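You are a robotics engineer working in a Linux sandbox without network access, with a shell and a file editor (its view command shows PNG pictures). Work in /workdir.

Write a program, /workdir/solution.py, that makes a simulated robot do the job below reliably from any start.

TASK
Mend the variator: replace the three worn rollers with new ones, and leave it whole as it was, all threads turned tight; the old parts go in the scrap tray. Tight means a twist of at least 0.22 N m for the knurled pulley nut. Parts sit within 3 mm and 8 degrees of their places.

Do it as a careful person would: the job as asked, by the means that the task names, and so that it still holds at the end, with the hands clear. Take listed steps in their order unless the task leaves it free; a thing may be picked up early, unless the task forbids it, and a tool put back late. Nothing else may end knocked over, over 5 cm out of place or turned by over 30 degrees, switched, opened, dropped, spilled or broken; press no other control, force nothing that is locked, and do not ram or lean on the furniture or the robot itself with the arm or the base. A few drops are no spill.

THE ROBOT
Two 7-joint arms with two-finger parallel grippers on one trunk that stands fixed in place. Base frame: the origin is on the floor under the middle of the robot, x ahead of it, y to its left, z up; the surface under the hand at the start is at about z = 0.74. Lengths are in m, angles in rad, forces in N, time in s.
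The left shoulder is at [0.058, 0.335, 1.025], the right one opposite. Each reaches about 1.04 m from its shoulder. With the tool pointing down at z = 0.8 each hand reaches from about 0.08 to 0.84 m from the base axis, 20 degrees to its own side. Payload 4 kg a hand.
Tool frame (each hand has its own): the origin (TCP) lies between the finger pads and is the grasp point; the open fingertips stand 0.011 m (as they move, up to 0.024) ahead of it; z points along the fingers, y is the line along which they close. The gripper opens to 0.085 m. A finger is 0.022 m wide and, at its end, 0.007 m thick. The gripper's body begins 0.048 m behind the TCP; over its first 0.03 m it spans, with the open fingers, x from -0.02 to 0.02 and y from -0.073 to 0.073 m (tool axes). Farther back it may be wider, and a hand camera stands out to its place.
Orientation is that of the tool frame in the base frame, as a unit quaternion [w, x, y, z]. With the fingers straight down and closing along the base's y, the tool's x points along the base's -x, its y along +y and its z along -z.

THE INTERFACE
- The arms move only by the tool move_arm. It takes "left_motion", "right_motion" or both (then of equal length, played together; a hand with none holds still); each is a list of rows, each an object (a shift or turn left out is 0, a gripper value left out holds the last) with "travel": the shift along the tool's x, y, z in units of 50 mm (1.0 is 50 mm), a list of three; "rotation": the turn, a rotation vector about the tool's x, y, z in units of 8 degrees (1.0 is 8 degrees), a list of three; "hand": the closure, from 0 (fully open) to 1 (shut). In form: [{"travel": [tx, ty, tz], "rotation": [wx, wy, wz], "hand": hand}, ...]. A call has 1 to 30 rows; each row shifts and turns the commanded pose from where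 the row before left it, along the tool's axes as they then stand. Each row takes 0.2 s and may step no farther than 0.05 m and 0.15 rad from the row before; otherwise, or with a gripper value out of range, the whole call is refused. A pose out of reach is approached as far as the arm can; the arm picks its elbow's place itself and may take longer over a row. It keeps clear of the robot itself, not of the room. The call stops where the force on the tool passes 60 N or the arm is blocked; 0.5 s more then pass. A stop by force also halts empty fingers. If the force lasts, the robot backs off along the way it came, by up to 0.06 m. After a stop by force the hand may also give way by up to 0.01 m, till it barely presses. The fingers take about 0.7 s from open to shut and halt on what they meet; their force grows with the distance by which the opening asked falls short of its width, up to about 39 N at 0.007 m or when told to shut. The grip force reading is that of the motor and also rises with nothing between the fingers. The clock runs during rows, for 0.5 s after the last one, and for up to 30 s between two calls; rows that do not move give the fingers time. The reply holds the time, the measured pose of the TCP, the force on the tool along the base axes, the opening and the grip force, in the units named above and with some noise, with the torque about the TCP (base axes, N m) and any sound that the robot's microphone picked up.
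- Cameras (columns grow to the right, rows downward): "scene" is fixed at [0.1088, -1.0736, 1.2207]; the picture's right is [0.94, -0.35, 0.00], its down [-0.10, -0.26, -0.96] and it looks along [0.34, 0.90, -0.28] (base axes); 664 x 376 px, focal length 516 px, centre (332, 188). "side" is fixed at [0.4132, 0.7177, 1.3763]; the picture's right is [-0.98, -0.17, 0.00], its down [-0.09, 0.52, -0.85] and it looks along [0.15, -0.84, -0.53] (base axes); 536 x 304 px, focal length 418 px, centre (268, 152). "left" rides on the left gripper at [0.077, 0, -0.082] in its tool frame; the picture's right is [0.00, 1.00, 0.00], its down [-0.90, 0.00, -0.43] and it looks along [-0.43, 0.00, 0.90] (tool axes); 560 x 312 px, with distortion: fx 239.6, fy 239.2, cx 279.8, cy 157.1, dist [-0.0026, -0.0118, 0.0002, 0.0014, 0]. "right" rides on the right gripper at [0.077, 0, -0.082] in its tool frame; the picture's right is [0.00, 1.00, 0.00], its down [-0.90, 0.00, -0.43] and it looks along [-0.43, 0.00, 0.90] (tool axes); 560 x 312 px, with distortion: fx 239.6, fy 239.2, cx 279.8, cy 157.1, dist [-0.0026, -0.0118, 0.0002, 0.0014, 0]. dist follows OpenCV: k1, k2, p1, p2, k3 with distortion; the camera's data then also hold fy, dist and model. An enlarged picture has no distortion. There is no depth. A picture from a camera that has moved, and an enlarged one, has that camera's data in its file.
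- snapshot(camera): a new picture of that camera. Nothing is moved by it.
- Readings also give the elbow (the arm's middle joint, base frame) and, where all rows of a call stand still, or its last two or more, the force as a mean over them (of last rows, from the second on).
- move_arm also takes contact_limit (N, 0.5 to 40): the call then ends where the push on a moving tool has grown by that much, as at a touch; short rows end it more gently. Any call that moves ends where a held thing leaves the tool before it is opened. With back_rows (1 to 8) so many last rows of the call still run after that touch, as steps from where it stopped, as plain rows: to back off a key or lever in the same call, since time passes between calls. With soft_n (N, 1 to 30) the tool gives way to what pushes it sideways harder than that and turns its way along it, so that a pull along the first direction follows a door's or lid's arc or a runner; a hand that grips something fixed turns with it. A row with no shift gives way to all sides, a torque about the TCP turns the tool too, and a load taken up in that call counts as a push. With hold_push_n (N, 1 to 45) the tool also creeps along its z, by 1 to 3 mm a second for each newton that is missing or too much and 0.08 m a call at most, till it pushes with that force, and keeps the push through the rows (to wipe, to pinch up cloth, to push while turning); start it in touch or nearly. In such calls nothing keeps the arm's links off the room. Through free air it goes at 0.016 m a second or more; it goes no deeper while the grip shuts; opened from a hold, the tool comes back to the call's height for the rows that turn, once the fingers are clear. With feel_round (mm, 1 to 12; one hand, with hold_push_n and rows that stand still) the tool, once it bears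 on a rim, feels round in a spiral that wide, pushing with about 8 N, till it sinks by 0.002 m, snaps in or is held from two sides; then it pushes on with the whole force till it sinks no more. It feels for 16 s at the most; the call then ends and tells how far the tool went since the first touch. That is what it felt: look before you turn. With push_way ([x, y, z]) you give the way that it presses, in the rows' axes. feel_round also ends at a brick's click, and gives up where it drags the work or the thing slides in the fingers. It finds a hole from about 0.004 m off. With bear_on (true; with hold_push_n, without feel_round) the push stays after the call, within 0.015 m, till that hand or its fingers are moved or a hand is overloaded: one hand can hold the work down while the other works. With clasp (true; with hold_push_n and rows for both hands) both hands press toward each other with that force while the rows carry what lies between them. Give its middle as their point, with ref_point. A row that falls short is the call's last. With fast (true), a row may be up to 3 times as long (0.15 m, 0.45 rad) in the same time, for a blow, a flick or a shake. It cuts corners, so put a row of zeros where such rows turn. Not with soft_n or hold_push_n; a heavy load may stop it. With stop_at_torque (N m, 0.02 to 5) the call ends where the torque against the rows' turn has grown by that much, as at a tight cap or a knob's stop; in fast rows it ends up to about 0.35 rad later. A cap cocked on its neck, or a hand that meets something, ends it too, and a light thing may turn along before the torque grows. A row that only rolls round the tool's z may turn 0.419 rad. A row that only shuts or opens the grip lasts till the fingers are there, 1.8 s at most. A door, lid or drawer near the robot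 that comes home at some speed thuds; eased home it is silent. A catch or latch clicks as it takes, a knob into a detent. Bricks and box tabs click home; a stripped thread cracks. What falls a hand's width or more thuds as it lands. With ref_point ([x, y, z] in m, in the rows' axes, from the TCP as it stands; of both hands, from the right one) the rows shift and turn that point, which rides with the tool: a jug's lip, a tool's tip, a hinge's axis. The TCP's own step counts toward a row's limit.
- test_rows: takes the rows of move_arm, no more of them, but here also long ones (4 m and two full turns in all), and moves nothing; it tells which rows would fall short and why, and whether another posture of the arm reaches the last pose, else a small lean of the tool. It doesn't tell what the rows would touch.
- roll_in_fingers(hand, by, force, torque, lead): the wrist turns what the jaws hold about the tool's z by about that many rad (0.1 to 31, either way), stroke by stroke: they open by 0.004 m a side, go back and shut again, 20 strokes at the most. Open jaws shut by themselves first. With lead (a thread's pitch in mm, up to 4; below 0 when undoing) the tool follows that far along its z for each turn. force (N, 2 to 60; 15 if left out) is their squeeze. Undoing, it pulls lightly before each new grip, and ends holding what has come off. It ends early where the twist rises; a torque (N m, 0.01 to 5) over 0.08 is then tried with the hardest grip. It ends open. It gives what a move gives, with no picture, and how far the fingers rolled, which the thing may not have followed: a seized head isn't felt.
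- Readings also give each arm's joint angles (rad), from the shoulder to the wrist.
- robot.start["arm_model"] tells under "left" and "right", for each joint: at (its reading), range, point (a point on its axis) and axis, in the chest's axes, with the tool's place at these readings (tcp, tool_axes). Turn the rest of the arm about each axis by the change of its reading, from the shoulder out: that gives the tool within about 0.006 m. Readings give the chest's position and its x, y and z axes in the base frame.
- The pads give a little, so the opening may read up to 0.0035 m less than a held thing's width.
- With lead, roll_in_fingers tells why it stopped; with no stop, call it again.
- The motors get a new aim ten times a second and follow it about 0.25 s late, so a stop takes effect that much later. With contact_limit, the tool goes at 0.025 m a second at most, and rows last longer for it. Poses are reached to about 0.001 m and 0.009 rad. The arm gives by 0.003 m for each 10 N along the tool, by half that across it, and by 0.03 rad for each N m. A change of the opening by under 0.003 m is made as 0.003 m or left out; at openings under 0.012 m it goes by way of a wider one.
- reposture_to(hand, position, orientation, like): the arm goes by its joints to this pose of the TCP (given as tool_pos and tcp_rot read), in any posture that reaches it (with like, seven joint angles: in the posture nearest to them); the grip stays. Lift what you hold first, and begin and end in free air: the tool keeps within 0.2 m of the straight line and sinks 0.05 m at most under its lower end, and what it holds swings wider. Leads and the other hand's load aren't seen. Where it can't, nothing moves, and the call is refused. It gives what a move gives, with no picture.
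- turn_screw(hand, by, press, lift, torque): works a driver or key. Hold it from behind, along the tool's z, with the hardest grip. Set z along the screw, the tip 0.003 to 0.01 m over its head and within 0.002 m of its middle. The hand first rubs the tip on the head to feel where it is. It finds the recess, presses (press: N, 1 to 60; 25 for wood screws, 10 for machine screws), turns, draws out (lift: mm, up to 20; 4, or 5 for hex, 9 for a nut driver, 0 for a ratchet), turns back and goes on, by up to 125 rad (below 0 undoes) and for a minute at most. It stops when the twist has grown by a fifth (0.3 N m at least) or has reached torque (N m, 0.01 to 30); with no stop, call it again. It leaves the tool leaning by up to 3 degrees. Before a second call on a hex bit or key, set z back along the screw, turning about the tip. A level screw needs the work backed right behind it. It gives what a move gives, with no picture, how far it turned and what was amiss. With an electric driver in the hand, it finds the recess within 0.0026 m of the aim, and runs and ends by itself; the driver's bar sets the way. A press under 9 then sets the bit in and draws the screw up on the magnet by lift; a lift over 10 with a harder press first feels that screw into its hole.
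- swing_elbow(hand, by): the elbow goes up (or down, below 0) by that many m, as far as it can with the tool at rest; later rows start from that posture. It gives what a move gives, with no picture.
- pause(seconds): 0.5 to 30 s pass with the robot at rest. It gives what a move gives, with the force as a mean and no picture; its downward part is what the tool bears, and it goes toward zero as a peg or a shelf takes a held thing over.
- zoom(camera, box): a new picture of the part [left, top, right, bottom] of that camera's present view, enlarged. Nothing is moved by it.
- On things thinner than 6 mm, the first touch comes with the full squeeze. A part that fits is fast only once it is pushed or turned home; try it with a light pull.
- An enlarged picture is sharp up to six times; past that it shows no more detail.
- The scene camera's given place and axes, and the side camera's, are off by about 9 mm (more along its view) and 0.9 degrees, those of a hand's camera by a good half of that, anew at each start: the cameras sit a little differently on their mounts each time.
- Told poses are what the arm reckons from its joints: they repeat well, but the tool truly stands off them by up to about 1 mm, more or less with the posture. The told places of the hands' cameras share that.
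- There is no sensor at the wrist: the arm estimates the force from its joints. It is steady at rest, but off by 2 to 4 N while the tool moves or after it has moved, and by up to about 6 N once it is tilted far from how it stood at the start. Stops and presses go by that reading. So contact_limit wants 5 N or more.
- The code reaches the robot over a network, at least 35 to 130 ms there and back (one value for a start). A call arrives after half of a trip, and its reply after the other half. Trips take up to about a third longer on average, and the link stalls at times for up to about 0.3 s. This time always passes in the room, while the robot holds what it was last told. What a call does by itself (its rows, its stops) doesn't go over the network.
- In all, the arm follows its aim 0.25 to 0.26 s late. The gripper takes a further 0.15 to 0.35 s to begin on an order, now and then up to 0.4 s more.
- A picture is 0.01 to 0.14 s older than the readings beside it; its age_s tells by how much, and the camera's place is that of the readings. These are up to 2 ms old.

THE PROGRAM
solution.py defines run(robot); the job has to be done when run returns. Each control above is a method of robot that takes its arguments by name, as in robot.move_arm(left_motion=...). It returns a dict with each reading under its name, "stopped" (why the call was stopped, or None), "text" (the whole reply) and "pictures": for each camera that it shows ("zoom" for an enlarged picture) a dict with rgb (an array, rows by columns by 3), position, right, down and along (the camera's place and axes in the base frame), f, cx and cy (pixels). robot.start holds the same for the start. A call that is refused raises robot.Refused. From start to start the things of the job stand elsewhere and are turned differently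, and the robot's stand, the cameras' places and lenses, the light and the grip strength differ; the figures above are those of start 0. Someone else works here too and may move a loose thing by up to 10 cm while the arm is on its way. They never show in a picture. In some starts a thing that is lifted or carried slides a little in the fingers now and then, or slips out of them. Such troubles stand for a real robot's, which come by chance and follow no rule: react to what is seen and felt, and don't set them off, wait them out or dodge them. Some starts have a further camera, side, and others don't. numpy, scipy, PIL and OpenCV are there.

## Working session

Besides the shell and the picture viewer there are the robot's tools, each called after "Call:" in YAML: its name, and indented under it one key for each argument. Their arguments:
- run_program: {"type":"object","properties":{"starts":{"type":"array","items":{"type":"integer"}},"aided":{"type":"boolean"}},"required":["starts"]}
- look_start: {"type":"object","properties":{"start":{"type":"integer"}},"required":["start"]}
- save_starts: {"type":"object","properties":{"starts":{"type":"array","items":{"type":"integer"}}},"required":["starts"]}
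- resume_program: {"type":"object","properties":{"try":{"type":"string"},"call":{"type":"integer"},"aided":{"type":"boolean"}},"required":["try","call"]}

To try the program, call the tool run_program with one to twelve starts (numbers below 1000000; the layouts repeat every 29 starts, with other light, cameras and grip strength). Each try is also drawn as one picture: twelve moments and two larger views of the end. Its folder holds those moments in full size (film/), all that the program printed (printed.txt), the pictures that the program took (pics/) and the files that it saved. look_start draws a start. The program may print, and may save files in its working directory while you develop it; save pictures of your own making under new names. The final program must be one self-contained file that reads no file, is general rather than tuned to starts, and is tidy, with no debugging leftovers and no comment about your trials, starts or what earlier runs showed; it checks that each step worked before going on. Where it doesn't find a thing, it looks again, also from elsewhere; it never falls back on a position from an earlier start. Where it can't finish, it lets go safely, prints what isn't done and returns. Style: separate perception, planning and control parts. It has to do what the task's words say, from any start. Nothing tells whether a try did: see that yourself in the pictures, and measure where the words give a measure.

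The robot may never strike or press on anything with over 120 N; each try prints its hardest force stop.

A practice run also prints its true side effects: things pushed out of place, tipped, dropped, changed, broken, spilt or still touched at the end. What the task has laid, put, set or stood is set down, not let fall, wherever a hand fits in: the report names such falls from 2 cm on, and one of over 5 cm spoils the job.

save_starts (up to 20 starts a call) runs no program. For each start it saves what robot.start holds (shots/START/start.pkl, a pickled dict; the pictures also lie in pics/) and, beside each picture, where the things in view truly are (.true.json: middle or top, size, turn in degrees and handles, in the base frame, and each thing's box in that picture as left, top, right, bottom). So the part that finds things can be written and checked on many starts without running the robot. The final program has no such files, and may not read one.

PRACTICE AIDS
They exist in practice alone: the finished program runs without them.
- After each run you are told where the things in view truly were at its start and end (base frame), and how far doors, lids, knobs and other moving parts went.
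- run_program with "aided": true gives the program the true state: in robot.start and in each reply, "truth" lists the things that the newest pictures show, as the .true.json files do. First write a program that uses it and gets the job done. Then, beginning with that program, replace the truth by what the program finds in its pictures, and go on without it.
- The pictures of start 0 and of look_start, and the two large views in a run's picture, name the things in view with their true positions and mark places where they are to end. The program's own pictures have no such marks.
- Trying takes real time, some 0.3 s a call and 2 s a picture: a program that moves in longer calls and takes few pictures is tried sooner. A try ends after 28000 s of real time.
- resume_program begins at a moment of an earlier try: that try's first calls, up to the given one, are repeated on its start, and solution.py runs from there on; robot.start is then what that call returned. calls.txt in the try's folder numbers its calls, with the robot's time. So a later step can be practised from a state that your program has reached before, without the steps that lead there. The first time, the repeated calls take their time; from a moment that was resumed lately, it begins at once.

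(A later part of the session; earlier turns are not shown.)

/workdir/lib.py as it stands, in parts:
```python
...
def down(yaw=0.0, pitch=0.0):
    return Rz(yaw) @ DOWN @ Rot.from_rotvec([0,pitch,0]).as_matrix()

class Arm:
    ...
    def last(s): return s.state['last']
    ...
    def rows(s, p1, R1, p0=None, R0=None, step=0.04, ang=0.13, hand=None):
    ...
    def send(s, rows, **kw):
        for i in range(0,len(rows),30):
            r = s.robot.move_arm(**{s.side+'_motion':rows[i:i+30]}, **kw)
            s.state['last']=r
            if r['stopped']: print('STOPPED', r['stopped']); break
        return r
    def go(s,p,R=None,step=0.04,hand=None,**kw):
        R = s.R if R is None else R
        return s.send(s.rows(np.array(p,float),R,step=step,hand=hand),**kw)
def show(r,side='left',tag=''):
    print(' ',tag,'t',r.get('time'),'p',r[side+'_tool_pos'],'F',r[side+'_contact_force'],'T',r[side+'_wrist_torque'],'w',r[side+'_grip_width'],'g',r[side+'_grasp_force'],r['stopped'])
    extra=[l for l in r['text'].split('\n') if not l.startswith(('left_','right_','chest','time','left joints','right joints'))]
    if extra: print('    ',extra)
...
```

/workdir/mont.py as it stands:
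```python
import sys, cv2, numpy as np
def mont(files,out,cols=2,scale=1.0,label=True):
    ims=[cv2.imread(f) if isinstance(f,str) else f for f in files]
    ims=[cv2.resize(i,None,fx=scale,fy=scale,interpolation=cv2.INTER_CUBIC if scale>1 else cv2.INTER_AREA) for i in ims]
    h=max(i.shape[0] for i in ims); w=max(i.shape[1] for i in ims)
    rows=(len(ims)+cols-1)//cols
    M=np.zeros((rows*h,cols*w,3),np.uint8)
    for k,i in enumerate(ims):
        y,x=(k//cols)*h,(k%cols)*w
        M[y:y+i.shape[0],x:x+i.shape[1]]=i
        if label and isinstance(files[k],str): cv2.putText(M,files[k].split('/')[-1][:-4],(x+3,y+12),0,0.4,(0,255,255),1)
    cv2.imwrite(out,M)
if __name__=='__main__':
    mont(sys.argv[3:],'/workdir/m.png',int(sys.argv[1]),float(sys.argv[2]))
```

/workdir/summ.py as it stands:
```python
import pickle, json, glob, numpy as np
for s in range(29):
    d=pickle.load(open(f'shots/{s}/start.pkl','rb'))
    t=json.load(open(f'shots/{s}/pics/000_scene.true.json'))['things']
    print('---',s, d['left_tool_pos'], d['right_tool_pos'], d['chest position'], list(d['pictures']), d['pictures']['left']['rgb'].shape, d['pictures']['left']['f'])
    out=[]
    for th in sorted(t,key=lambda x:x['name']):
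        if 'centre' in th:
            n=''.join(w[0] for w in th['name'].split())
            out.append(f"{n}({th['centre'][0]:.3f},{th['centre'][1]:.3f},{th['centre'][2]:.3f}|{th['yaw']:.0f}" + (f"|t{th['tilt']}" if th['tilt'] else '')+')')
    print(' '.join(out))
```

View /workdir/m.png

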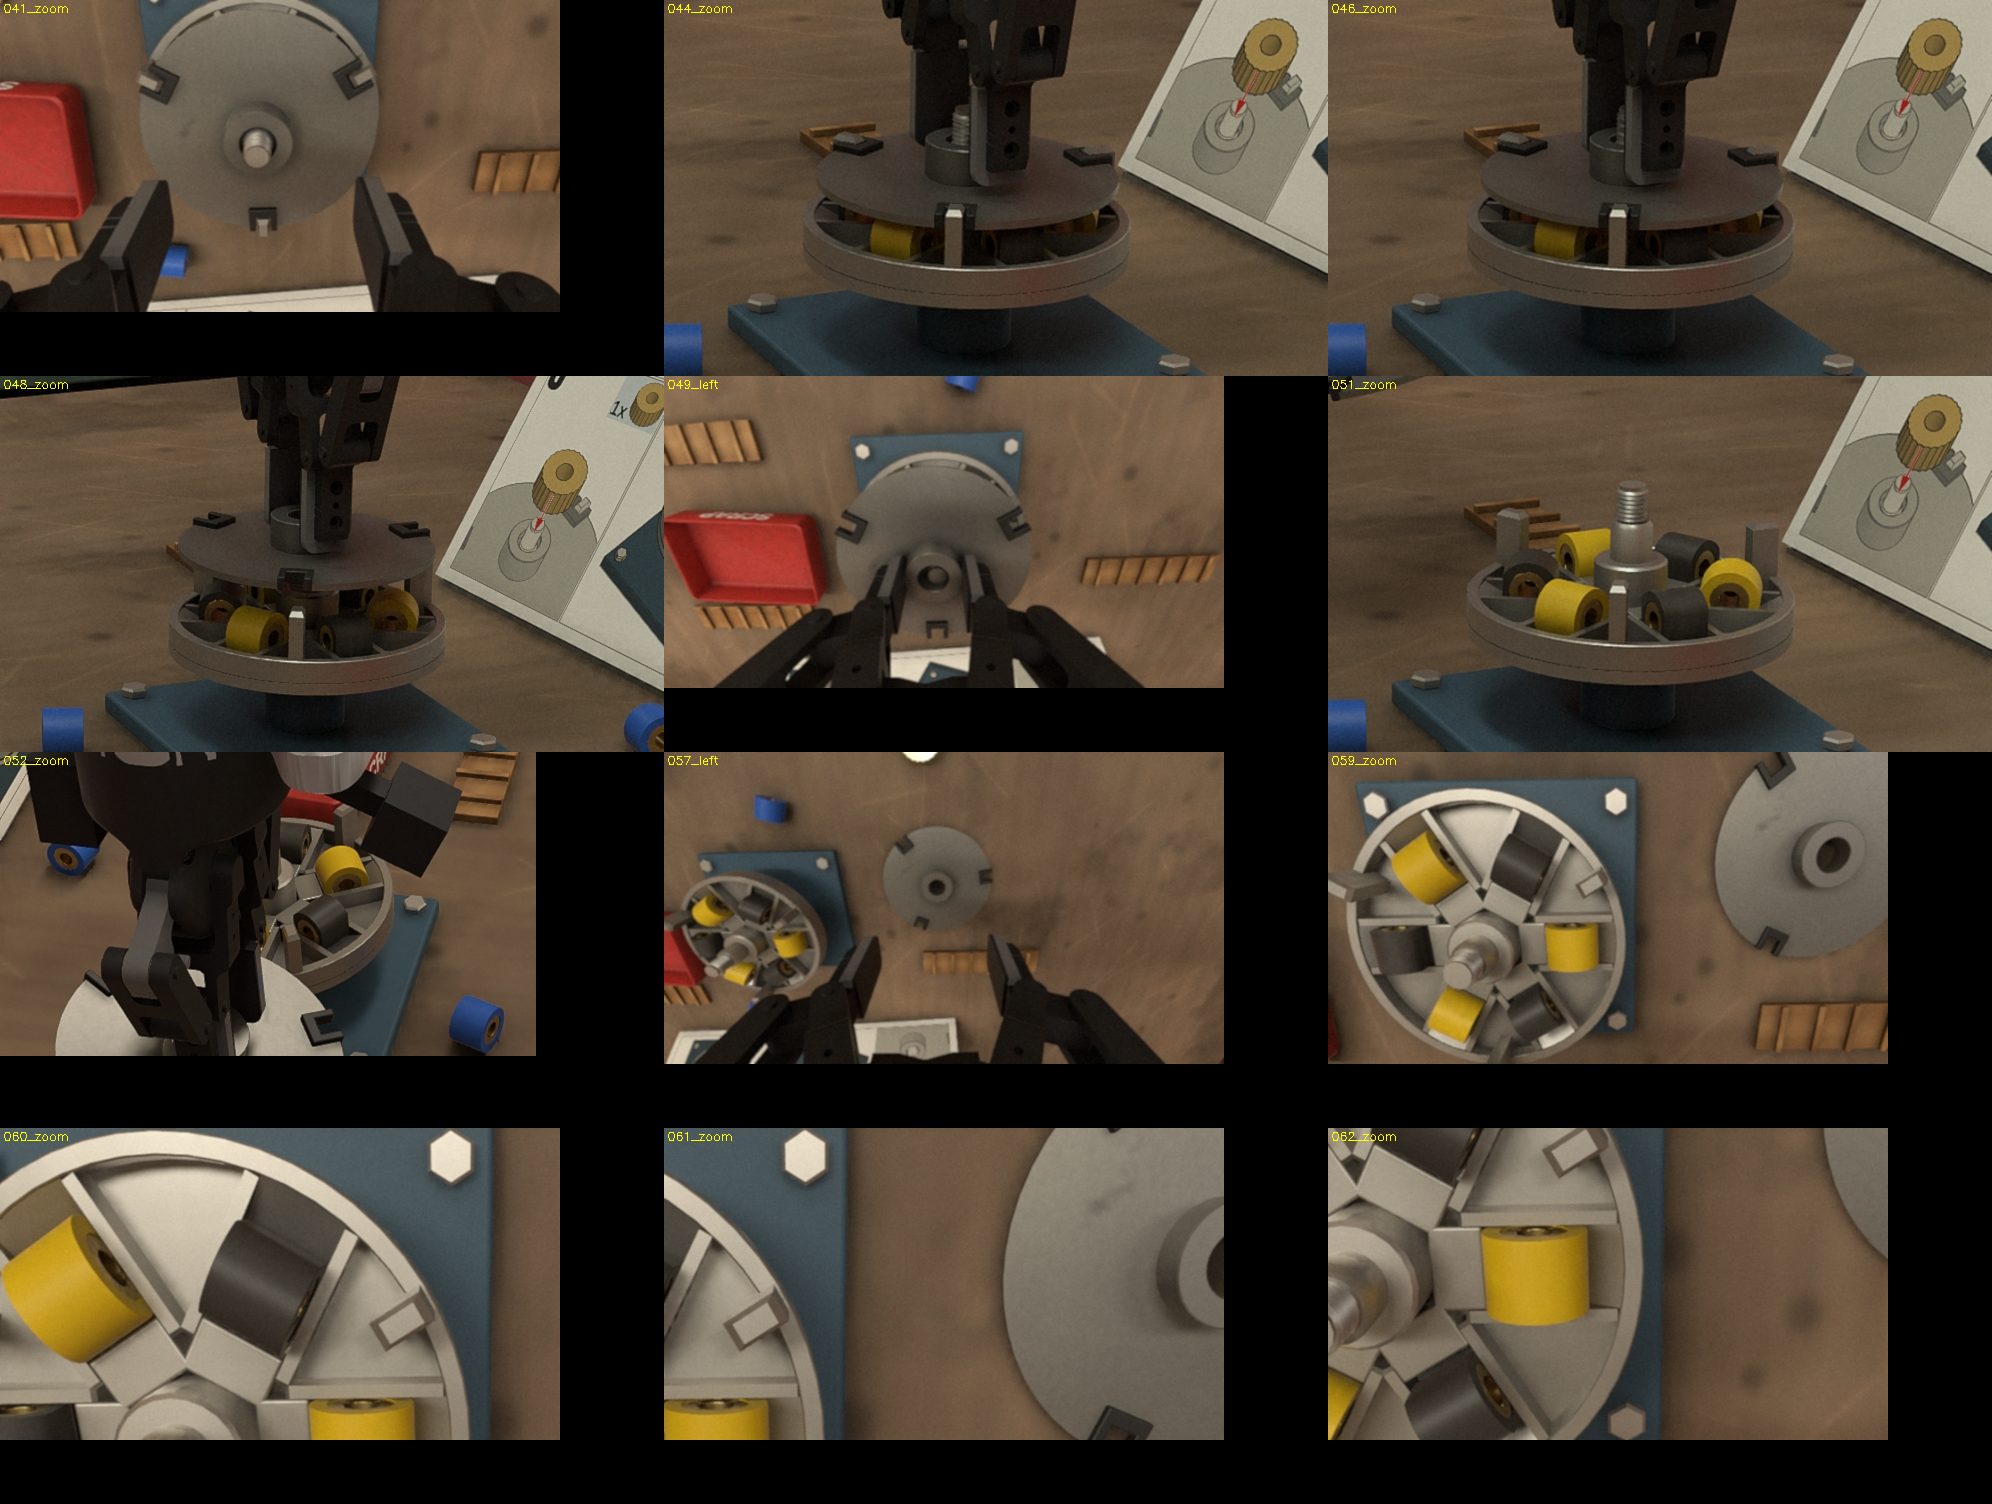

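```bash
cd /workdir
tail -3 runs/006_start0/calls.txt
cat >> lib.py <<'EOF'
def pix(p,X):
    d=np.array(X)-p['position']; z=d@p['along']
    return np.array([p['cx']+p['f']*(d@p['right'])/z, p['cy']+p['f']*(d@p['down'])/z]), z
def camof(arm):
    R=arm.R
    return dict(position=arm.p+R@[0.077,0,-0.082],right=R@[0,1,0],down=R@[-0.903,0,-0.43],along=R@[-0.43,0,0.903],f=239.6,cx=279.8,cy=157.1)
def zoomat(robot,name,cam,X,half,W=560,H=312):
    (u,v),z=pix(cam,X); h=min(cam['f']*half/z,H/2); w=h*W/H
    u=np.clip(u,w,W-w); v=np.clip(v,h,H-h)
    return robot.zoom(camera=name,box=[float(u-w),float(v-h),float(u+w),float(v+h)])
def turn_to(arm,p,yaw0,yaw1,pitch=0.0,hand=None):
    n=int(np.ceil(abs(yaw1-yaw0)/1.5)) or 1
    p0=arm.p; R0=arm.R; rows=[]
    ps=[p0+(np.array(p)-p0)*(i+1)/n for i in range(n)]
    for i in range(n):
        R1=down(yaw0+(yaw1-yaw0)*(i+1)/n,pitch)
        rows+=arm.rows(ps[i],R1,p0,R0,hand=hand); p0,R0=ps[i],R1
    return arm.send(rows)
EOF
cat > e1.py <<'EOF'
def run(robot):
    st={'last':robot.start}
    L=Arm(robot,'left',st); Rr=Arm(robot,'right',st)
    st['last']=robot.pause(seconds=0.5)
    print(robot.test_rows(left_motion=[{'travel':[-4,0,0]},{'rotation':[0,0,-30]}]))
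    C=np.array([0.66,0.06,0.805])
    y0=2*np.pi
    for yaw in (np.radians(270),np.radians(180),np.radians(90),np.radians(20)):
        R=down(yaw)
        for off in (0.0,0.05):
            p=C+[0,0,0.075]-R[:,0]*off
            show(turn_to(L,p,y0,yaw,hand=0)); y0=yaw
            print(L.last['left_joint angles'])
            zoomat(robot,'left',camof(L),C,0.075)
            zoomat(robot,'left',camof(L),C+[0,0,0.01],0.035)
    # side views of the dish with the right camera
    L.go([0.5,0.25,1.0])
    sc=dict(position=np.array([0.1088,-1.0736,1.2207]),right=np.array([0.9352,-0.3541,0]),down=np.array([-0.0991,-0.2616,-0.9601]),along=np.array([0.34,0.8979,-0.2798]),f=516.5,cx=332,cy=188)
    a=np.arctan2(1.0736-0.35,0.45-0.1088)
    P=[0.45,-0.35,1.15]
    y0=0
    for yaw,h in ((a-np.pi,0),(a-np.pi,0.65),(a-1.5*np.pi,0.65)):
        show(turn_to(Rr,P,y0,yaw,hand=h),'right'); y0=yaw
        Rr.send([{},{},{}])
        print(Rr.last['right_tool_pos'],Rr.last['right_tcp_rot'],Rr.last['right_grip_width'])
        zoomat(robot,'scene',sc,np.array(P)+[0,0,0.08],0.12,664,376)
EOF
cat lib.py e1.py > solution.py
```

```text
50 300.9 s zoom
51 301.0 s zoom
52 301.0 s zoom
```

Call:
resume_program:
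  try: "006_start0"
  call: 48

```text
start 0: the program ran to its end; ended at 335 s after 36 calls; force stops 0; side effects: none; picture: runs/007_start0/film.png
truly, at the start (base frame, m): blue roller middle [0.551, 0.081, 0.751], turned 71.0 degrees; blue roller middle [0.798, -0.014, 0.751], turned 172.0 degrees; yellow roller middle [0.66, 0.098, 0.801], turned 90.0 degrees; blue roller middle [0.418, -0.157, 0.751], turned -13.0 degrees; yellow roller middle [0.627, 0.041, 0.801], turned -150.0 degrees; ramp plate middle [0.661, 0.06, 0.822], turned -90.0 degrees; knurled pulley nut middle [0.66, 0.06, 0.838], turned -90.0 degrees; worn roller middle [0.66, 0.022, 0.801], turned -90.0 degrees; worn roller middle [0.627, 0.079, 0.801], turned 150.0 degrees; scrap tray top [0.696, -0.126, 0.744], turned -94.0 degrees; roller cradle middle [0.59, -0.16, 0.745], turned -90.0 degrees; roller cradle middle [0.73, 0.28, 0.745], turned -90.0 degrees; scrap tray middle [0.696, -0.126, 0.754], turned -94.0 degrees; roller cradle middle [0.78, -0.16, 0.745], turned -90.0 degrees
truly, at the end (base frame, m): blue roller middle [0.551, 0.081, 0.751], turned 71.0 degrees; yellow roller middle [0.693, 0.041, 0.801], turned -30.0 degrees; blue roller middle [0.798, -0.014, 0.751], turned 172.0 degrees; yellow roller middle [0.66, 0.098, 0.801], turned 90.0 degrees; blue roller middle [0.418, -0.157, 0.751], turned -13.0 degrees; yellow roller middle [0.627, 0.041, 0.801], turned -150.0 degrees; ramp plate middle [0.627, 0.23, 0.748], turned -112.0 degrees; knurled pulley nut middle [0.501, 0.219, 0.747], turned 66.0 degrees; worn roller middle [0.66, 0.022, 0.801], turned -90.0 degrees; worn roller middle [0.693, 0.079, 0.801], turned 30.0 degrees; worn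 roller middle [0.627, 0.079, 0.801], turned 150.0 degrees; scrap tray top [0.696, -0.126, 0.744], turned -94.0 degrees; roller cradle middle [0.73, 0.28, 0.745], turned -90.0 degrees
{'stopped': None, 'text': 'left hand would fall short: row 1, 2 (row 1: joint 7 at its end (1 is at the shoulder); short by 0.199 m and 0.0 rad; no clear posture reaches the last pose from here)', 'left hand would fall short': 'row 1, 2 (row 1: joint 7 at its end (1 is at the shoulder); short by 0.199 m and 0.0 rad; no clear posture reaches the last pose from here)', 'pictures': {}}
   t 305.3 p [0.6597, 0.0608, 0.8796] F [0.6, -0.6, -0.7] T [0.22, 0.21, 0.02] w 0.0852 g 0.0 None
[0.801, 1.314, 1.642, 0.833, -1.428, 1.798, -1.515]
   t 306.4 p [0.66, 0.0098, 0.8803] F [1.4, -0.1, 0.0] T [-0.06, 0.21, -0.02] w 0.0852 g 0.0 None
[0.801, 1.311, 1.602, 0.665, -1.424, 1.789, -1.688]
   t 309.9 p [0.6605, 0.0589, 0.8798] F [-0.1, -0.6, 0.0] T [0.06, 0.01, 0.05] w 0.0852 g 0.0 None
[0.799, 1.302, 1.609, 0.831, -1.405, 1.782, 0.061]
   t 311.0 p [0.6098, 0.0607, 0.8803] F [0.9, -0.5, 1.0] T [0.06, 0.11, 0.07] w 0.0852 g 0.0 None
[0.958, 1.295, 1.66, 1.11, -1.358, 1.766, 0.185]
   t 314.5 p [0.66, 0.0596, 0.8799] F [-0.1, -1.0, 0.0] T [0.15, -0.06, 0.07] w 0.0852 g 0.1 None
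[0.792, 1.278, 1.536, 0.812, -1.33, 1.756, 1.604]
   t 315.6 p [0.6601, 0.1102, 0.8801] F [0.6, -0.7, 0.5] T [0.1, 0.13, -0.01] w 0.0852 g 0.0 None
[0.784, 1.265, 1.555, 0.956, -1.314, 1.733, 1.761]
   t 318.2 p [0.66, 0.0598, 0.8805] F [0.7, -0.5, -0.6] T [0.05, 0.21, 0.07] w 0.0852 g 0.1 None
[0.801, 1.251, 1.473, 0.834, -1.267, 1.712, 2.834]
   t 320.1 p [0.7069, 0.0762, 0.8806] F [-0.4, -0.3, 0.7] T [-0.07, -0.01, -0.03] w 0.0852 g 0.1 None
[0.611, 1.278, 1.41, 0.518, -1.286, 1.747, 2.702]
   t 326.4 p [0.45, -0.3496, 1.1498] F [0.2, 1.7, -1.6] T [-0.34, -0.15, 0.08] w 0.0852 g 0.1 None
[0.4499, -0.3501, 1.1495] [0.0, 0.845, 0.535, 0.0] 0.0852
   t 328.9 p [0.4497, -0.3501, 1.15] F [1.0, 2.3, -2.3] T [-0.62, 0.09, 0.04] w 0.03 g 0.1 None
[0.4497, -0.3501, 1.15] [0.0, 0.845, 0.535, 0.0] 0.03
   t 333.5 p [0.4501, -0.3499, 1.15] F [-1.3, 1.9, -1.9] T [-0.53, -0.21, 0.26] w 0.03 g 0.0 None
[0.4501, -0.3499, 1.1498] [0.001, 0.976, -0.216, -0.001] 0.03
```

```bash
cd /workdir; P=runs/007_start0/pics; ls $P/*.png | xargs -n1 basename | tr '\n' ' '; python3 mont.py 3 1.0 $(ls $P/*.png | tail -3); cp m.png m1.png; python3 mont.py 3 1.0 $(ls $P/*.png | tail -19 | sed -n '1,8p;11p')
```

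```text
065_zoom.png 066_zoom.png 068_zoom.png 069_zoom.png 071_zoom.png 072_zoom.png 074_zoom.png 075_zoom.png 077_zoom.png 078_zoom.png 080_zoom.png 081_zoom.png 083_zoom.png 084_zoom.png 086_zoom.png 087_zoom.png 092_zoom.png 095_zoom.png 098_zoom.png 
```

View /workdir/m1.png

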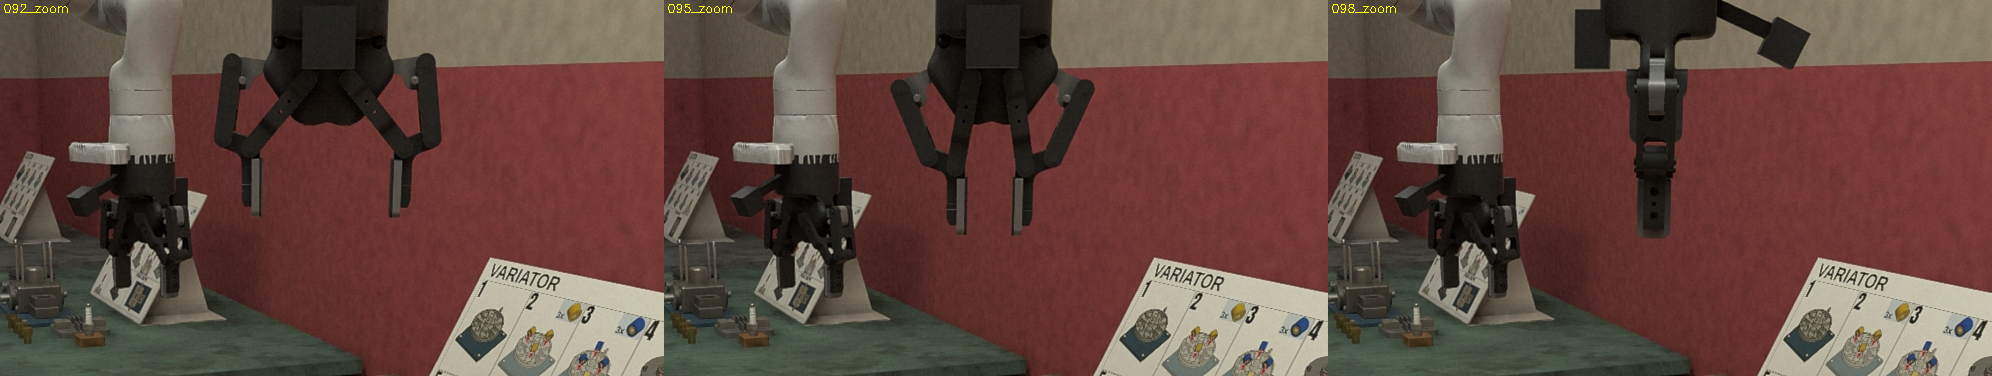

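View /workdir/m.png

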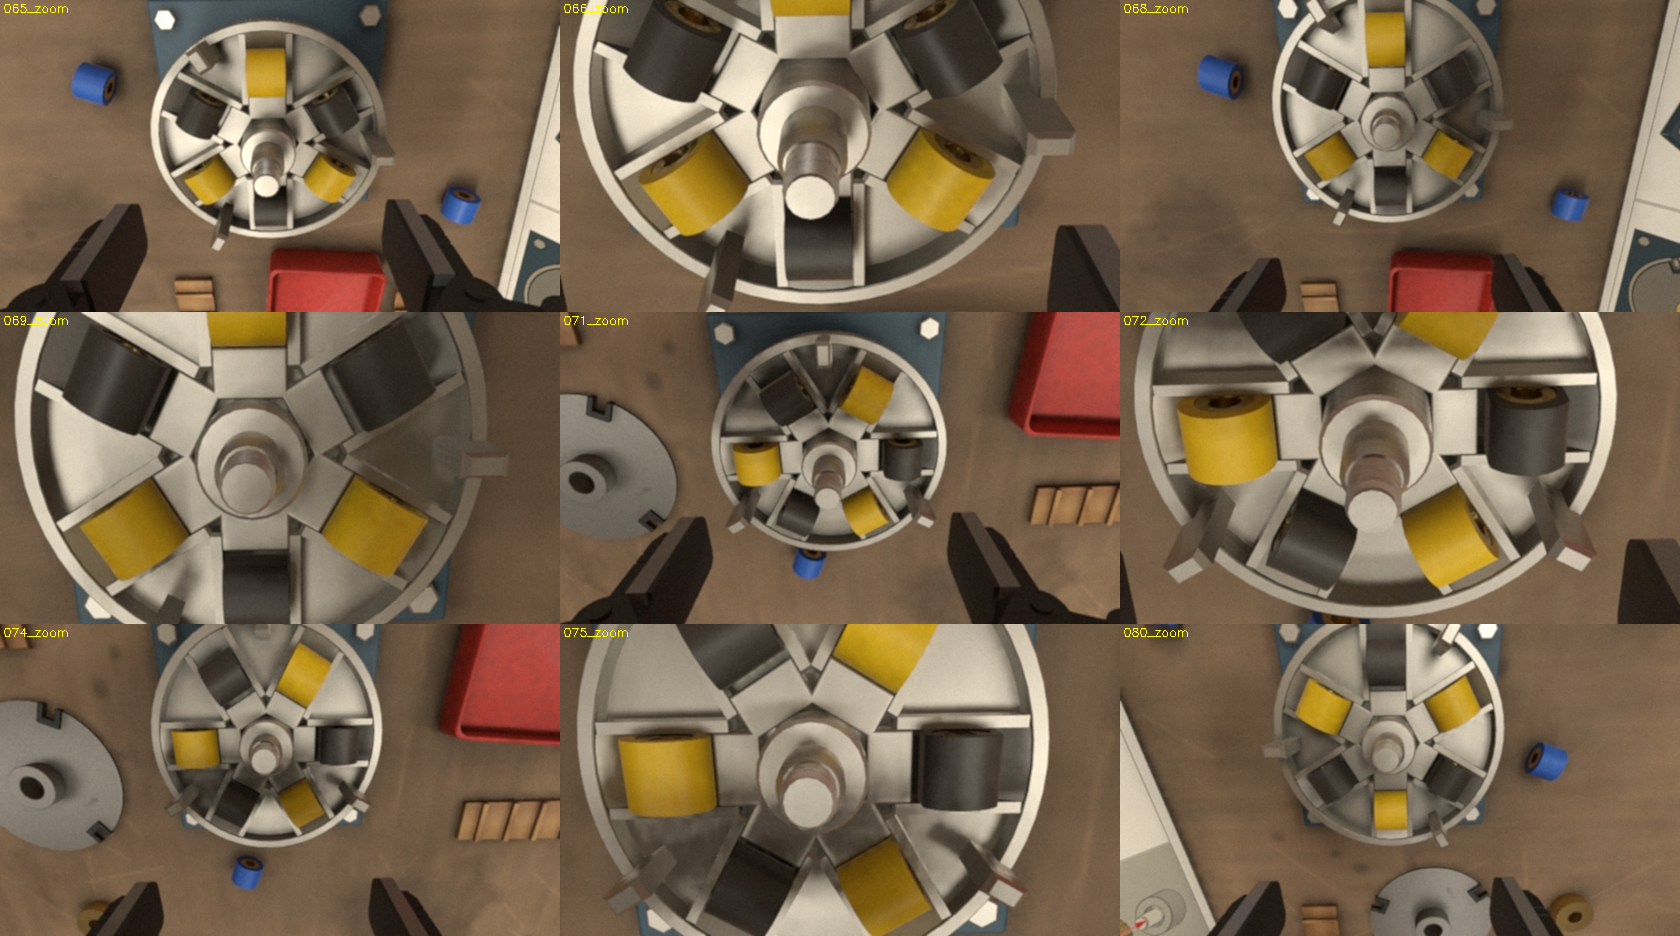

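```bash
cd /workdir; cat > geo.py <<'EOF'
import json, glob, numpy as np, cv2
from scipy.spatial.transform import Rotation as Rot
from scipy.optimize import least_squares
def load(f):
    d=json.load(open(f[:-4]+'.json')); d={k:(np.array(v) if isinstance(v,list) else v) for k,v in d.items()}
    d['bgr']=cv2.imread(f); d['rgb']=d['bgr'][:,:,::-1].copy(); d['name']=f; return d
def pose(p,he):
    R=np.stack([p['right'],p['down'],p['along']],1); U,_,Vt=np.linalg.svd(R); R=U@Vt
    return p['position']+R@he[:3], R@Rot.from_rotvec(he[3:6]).as_matrix()
def proj(p,he,X):
    c,R=pose(p,he); q=(np.atleast_2d(X)-c)@R
    return q[:,:2]/q[:,2:]*p['f']+[p['cx'],p['cy']]-0.5
def rect(p,he,c,z,half=0.075,res=0.0002):
    g=np.arange(-half,half,res); X,Y=np.meshgrid(g,g)
    P=np.stack([c[0]+X,c[1]-Y,np.full_like(X,z)],-1).reshape(-1,3)
    uv=proj(p,he,P).astype(np.float32).reshape(len(g),len(g),2)
    return cv2.remap(p['bgr'],uv[...,0],uv[...,1],cv2.INTER_CUBIC)
EOF
cat > g1.py <<'EOF'
from geo import *
from mont import mont
fs=sorted(glob.glob('runs/007_start0/pics/*zoom.png'))[:16]
ims=[]
for f in fs[0::2]:
    p=load(f); im=p['bgr'].copy()
    pts=[[0.66,0.06,0.84]]+[[0.66+a*0.052,0.06+b*0.052,0.753] for a in(-1,1) for b in (-1,1)]
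    for u in proj(p,np.zeros(6),np.array(pts)): cv2.circle(im,(int(u[0]),int(u[1])),3,(0,0,255),1)
    ims.append(im)
mont(ims,'m.png',3,1.0)
EOF
python3 g1.py
```

```text
(no output)
```

View /workdir/m.png

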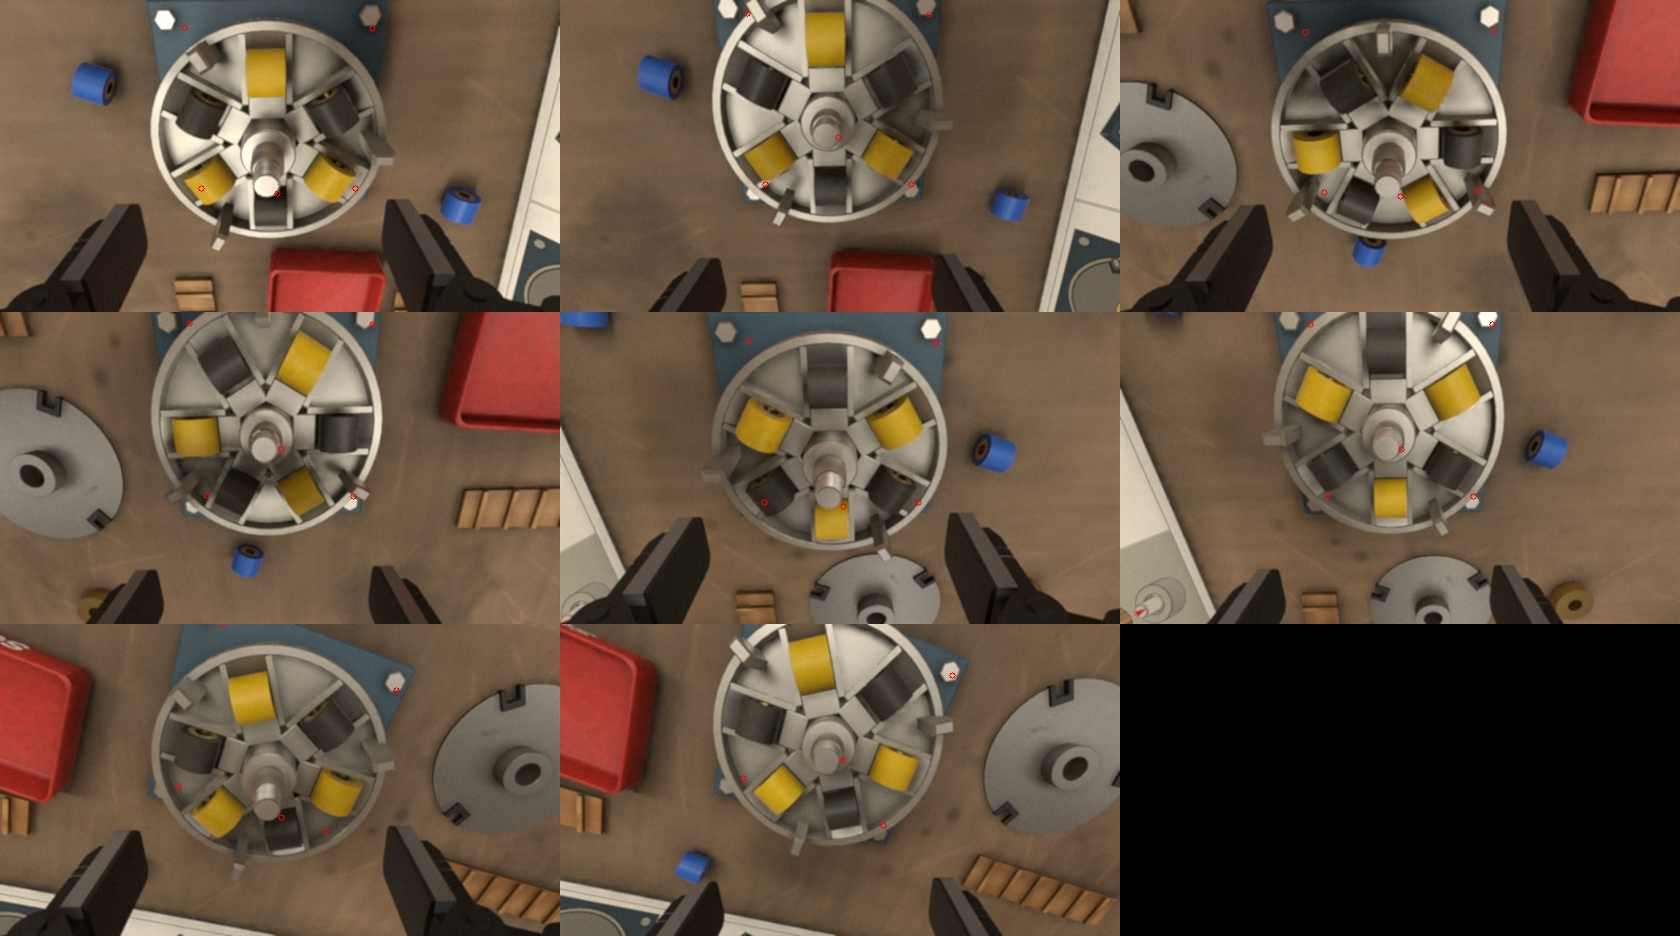

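```bash
cd /workdir; cat >> geo.py <<'EOF'
from scipy.ndimage import map_coordinates
def edge_search(p,he,X,T,rng=6,sig=0.8):
    """X: points, T: 3D tangent. returns found px, normals, strength"""
    if 'sm' not in p: p['sm']=cv2.GaussianBlur(p['rgb'].astype(np.float32),(0,0),sig)
    u=proj(p,he,X); t=proj(p,he,X+T*1e-4)-u; t/=np.linalg.norm(t,axis=1)[:,None]; n=np.stack([t[:,1],-t[:,0]],1)
    s=np.arange(-rng,rng+0.01,0.5)
    prof=0
    for k in (-1.5,0,1.5):
        q=u[:,None]+n[:,None]*s[None,:,None]+t[:,None]*k
        prof=prof+np.stack([map_coordinates(p['sm'][...,c],[q[...,1],q[...,0]],order=1,mode='nearest') for c in range(3)],-1)/3
    g=np.linalg.norm(prof[:,2:]-prof[:,:-2],axis=-1); s=s[1:-1]
    w=np.exp(-0.5*(s/(rng*0.8))**2)
    i=np.argmax(g*w,1); ok=(i>0)&(i<len(s)-1); i=np.clip(i,1,len(s)-2); r=np.arange(len(u))
    a,b,c=g[r,i-1],g[r,i],g[r,i+1]; d=np.clip(0.5*(a-c)/np.minimum(a-2*b+c,-1e-6),-1,1)
    off=s[i]+d*0.5
    H,W=p['rgb'].shape[:2]
    ok&=(b>6)&(u[:,0]>rng)&(u[:,0]<W-rng)&(u[:,1]>rng)&(u[:,1]<H-rng)
    return u+n*off[:,None],n,ok
def circle(c,r,z,n=72):
    a=np.arange(n)*2*np.pi/n
    return np.stack([c[0]+r*np.cos(a),c[1]+r*np.sin(a),np.full(n,z)],1),np.stack([-np.sin(a),np.cos(a),0*a],1)
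EOF
cat > g1.py <<'EOF'
from geo import *
from mont import mont
np.set_printoptions(precision=4,suppress=True,linewidth=150)
fs=sorted(glob.glob('runs/007_start0/pics/*zoom.png'))[:16]
P=[load(f) for f in fs]; Q=P[0::2]
stud=[(266,184),(264,133),(267,184),(264,136),(268,183),(265,135),(266,184),(264,133)]
bolts=[[(165,19),(370,16)],[(167,8)],[(164,21),(369,17)],[(166,8)],[(166,19),(371,17)],[(169,8)],[(395,58)],[(390,47)]]
posts=[[(204,57),(383,158),(219,242)],[(384,125),(219,218),(205,17)],[(264,39),(176,211),(365,209)],[(175,186),(361,184)],[(328,60),(153,159),(323,239)],[(326,18),(152,126),(322,215)],[],[]]
def res(x):
    he=x[:6]; c=x[6:8]; zs,b,zb,rp,zp=x[8:13]; out=[]
    B=np.array([[c[0]+i*b,c[1]+j*b,zb] for i in(-1,1) for j in(-1,1)])
    PP=np.array([[c[0]+rp*np.cos(a),c[1]+rp*np.sin(a),zp] for a in np.radians([0,120,240])])
    for k,p in enumerate(Q):
        out+=list(proj(p,he,[c[0],c[1],zs])[0]-stud[k])
        for M,obs in ((B,bolts[k]),(PP,posts[k])):
            u=proj(p,he,M)
            for o in obs: d=u-o; out+=list(d[np.argmin((d**2).sum(1))])
    out.append((zs-0.840)/0.0001)
    return np.array(out)
r=least_squares(res,[0]*6+[0.66,0.06,0.84,0.055,0.753,0.055,0.823],x_scale=0.001,loss='soft_l1')
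print(r.x,np.std(r.fun))
he=r.x[:6]; c=r.x[6:8]
# circles
x=np.r_[he,c, 0.062,0.797, 0.059,0.797, 0.0048,0.84, 0.014,0.814]
for it,rng in enumerate((8,6,4,3,3)):
    obs=[]
    for p in P:
        for j in range(4):
            X,T=circle(x[6:8],x[8+2*j],x[9+2*j],72 if j<2 else 24)
            f,n,ok=edge_search(p,x[:6],X,T,rng); obs.append((p,j,f,n,ok))
    def res2(x):
        out=[]
        for p,j,f,n,ok in obs:
            X,T=circle(x[6:8],x[8+2*j],x[9+2*j],len(f)); out.append((((proj(p,x[:6],X)-f)*n).sum(1))[ok])
        return np.r_[np.concatenate(out),(x[13]-0.84)/0.00001,res(np.r_[x[:8],x[13],r.x[9:]])*0.5]
    q=least_squares(res2,x,x_scale=0.001,loss='cauchy',f_scale=0.5); x=q.x; print(x,np.median(abs(q.fun)))
np.save('he0.npy',x[:8])
ims=[]
for k in (0,5,7,9):
    p=P[k]; im=cv2.resize(p['bgr'],None,fx=1.5,fy=1.5)
    for j in range(4):
        for u in proj(p,x[:6],circle(x[6:8],x[8+2*j],x[9+2*j])[0]): cv2.circle(im,(int((u[0]+.5)*1.5),int((u[1]+.5)*1.5)),1,(0,0,255),-1)
    ims.append(im)
mont(ims,'m.png',2,1.0)
EOF
python3 g1.py
```

```text
[ 0.0065  0.0067 -0.0121  0.0217 -0.0018  0.015   0.6607  0.0598  0.84    0.0606  0.7507  0.0567  0.8167] 2.1960398886981904
[ 0.0063  0.0039 -0.0101  0.0076 -0.0003  0.0125  0.6605  0.06    0.0622  0.7967  0.0583  0.7966  0.0051  0.84    0.0133  0.8115] 0.6619264397768396
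[ 0.0062  0.0038 -0.01    0.0071 -0.0003  0.0127  0.6604  0.06    0.0621  0.7969  0.0582  0.7967  0.0051  0.84    0.0131  0.8105] 0.5270067696356691
[ 0.0062  0.0038 -0.0099  0.0071 -0.0003  0.0128  0.6604  0.06    0.0621  0.7969  0.0582  0.7967  0.0051  0.84    0.0131  0.8105] 0.5024235150288814
[ 0.0062  0.0039 -0.0099  0.0073 -0.0002  0.0129  0.6605  0.06    0.0621  0.7969  0.0581  0.7967  0.0051  0.84    0.0131  0.8105] 0.47838314123118386
[ 0.0062  0.0039 -0.0099  0.0073 -0.0002  0.0129  0.6605  0.06    0.0621  0.7969  0.0581  0.7967  0.0051  0.84    0.0131  0.8105] 0.47476843924237894
```

View /workdir/m.png

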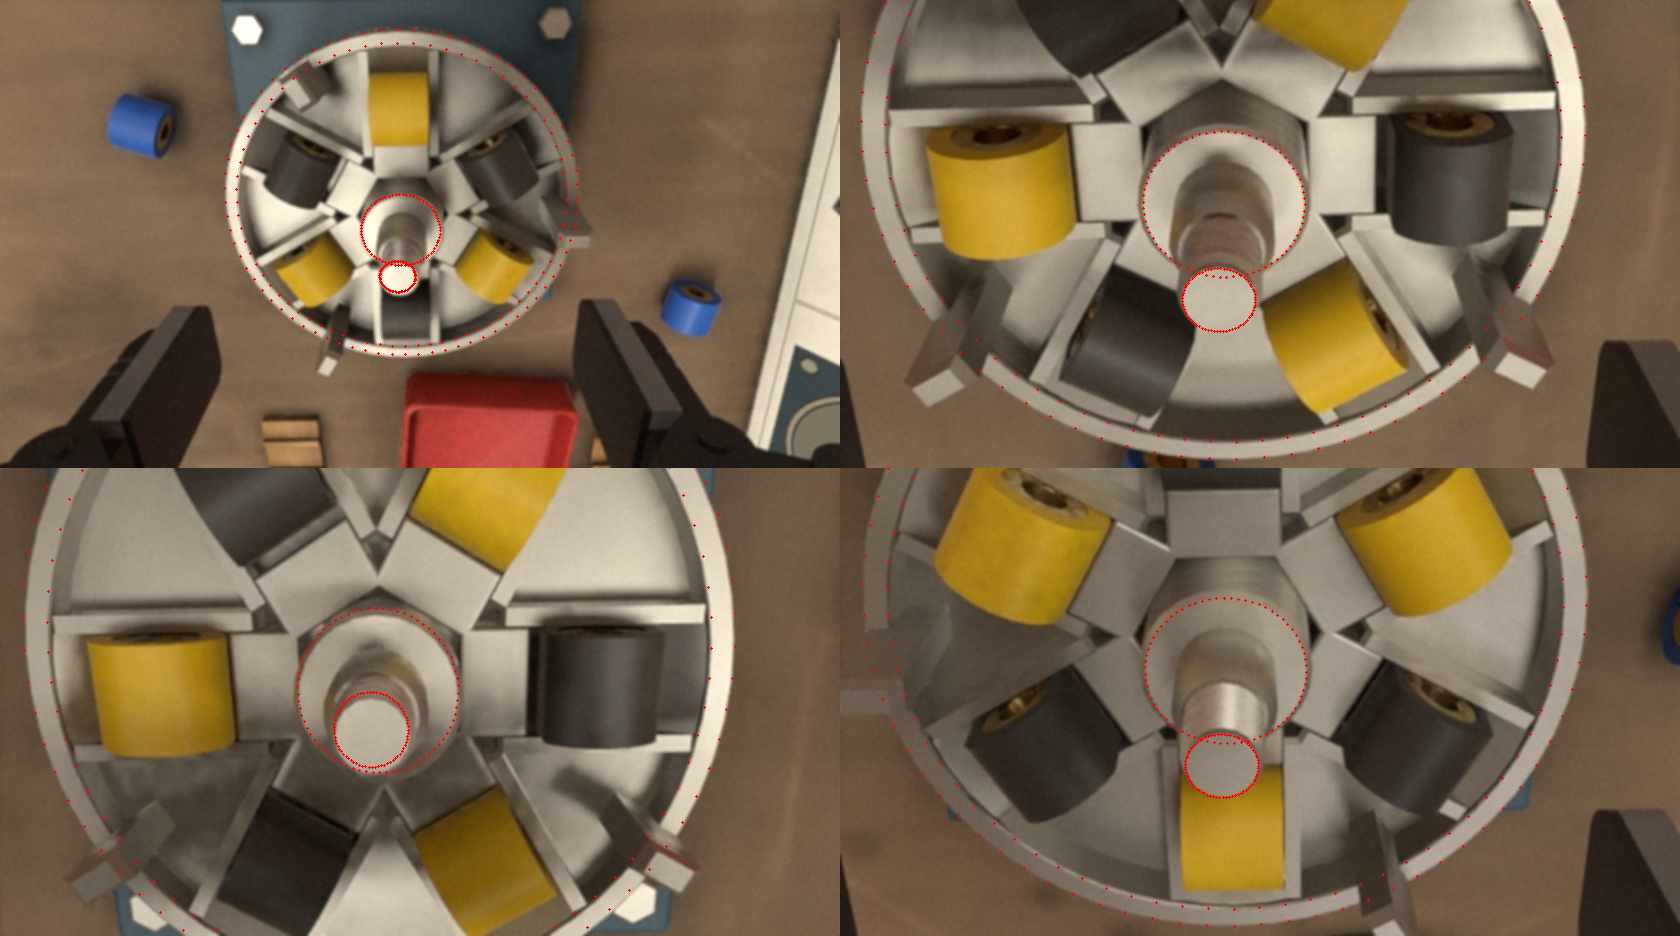

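```bash
cd /workdir; cat > g2.py <<'EOF'
from geo import *
from mont import mont
fs=sorted(glob.glob('runs/007_start0/pics/*zoom.png'))[:16]
P=[load(f) for f in fs]; x=np.load('he0.npy'); he=x[:6]; c=x[6:8]
ims=[]
def grid(im,half,res):
    n=im.shape[0]
    for k in np.arange(-60,61,10):
        i=int(round((k*1e-3+half)/res))
        for j in range(0,n,6):
            im[j,i]=(0,255,0); im[i,j]=(0,255,0)
        cv2.putText(im,str(k),(i+2,10),0,0.35,(0,255,255)); cv2.putText(im,str(-k),(0,i-2),0,0.35,(0,255,255))
    return im
for k,z in ((7,0.7968),(3,0.7968),(11,0.7968),(3,0.8205)):
    ims.append(grid(rect(P[k],he,c,z,0.066,0.00016),0.066,0.00016))
mont(ims,'m.png',2,1.0)
EOF
python3 g2.py
```

```text
(no output)
```

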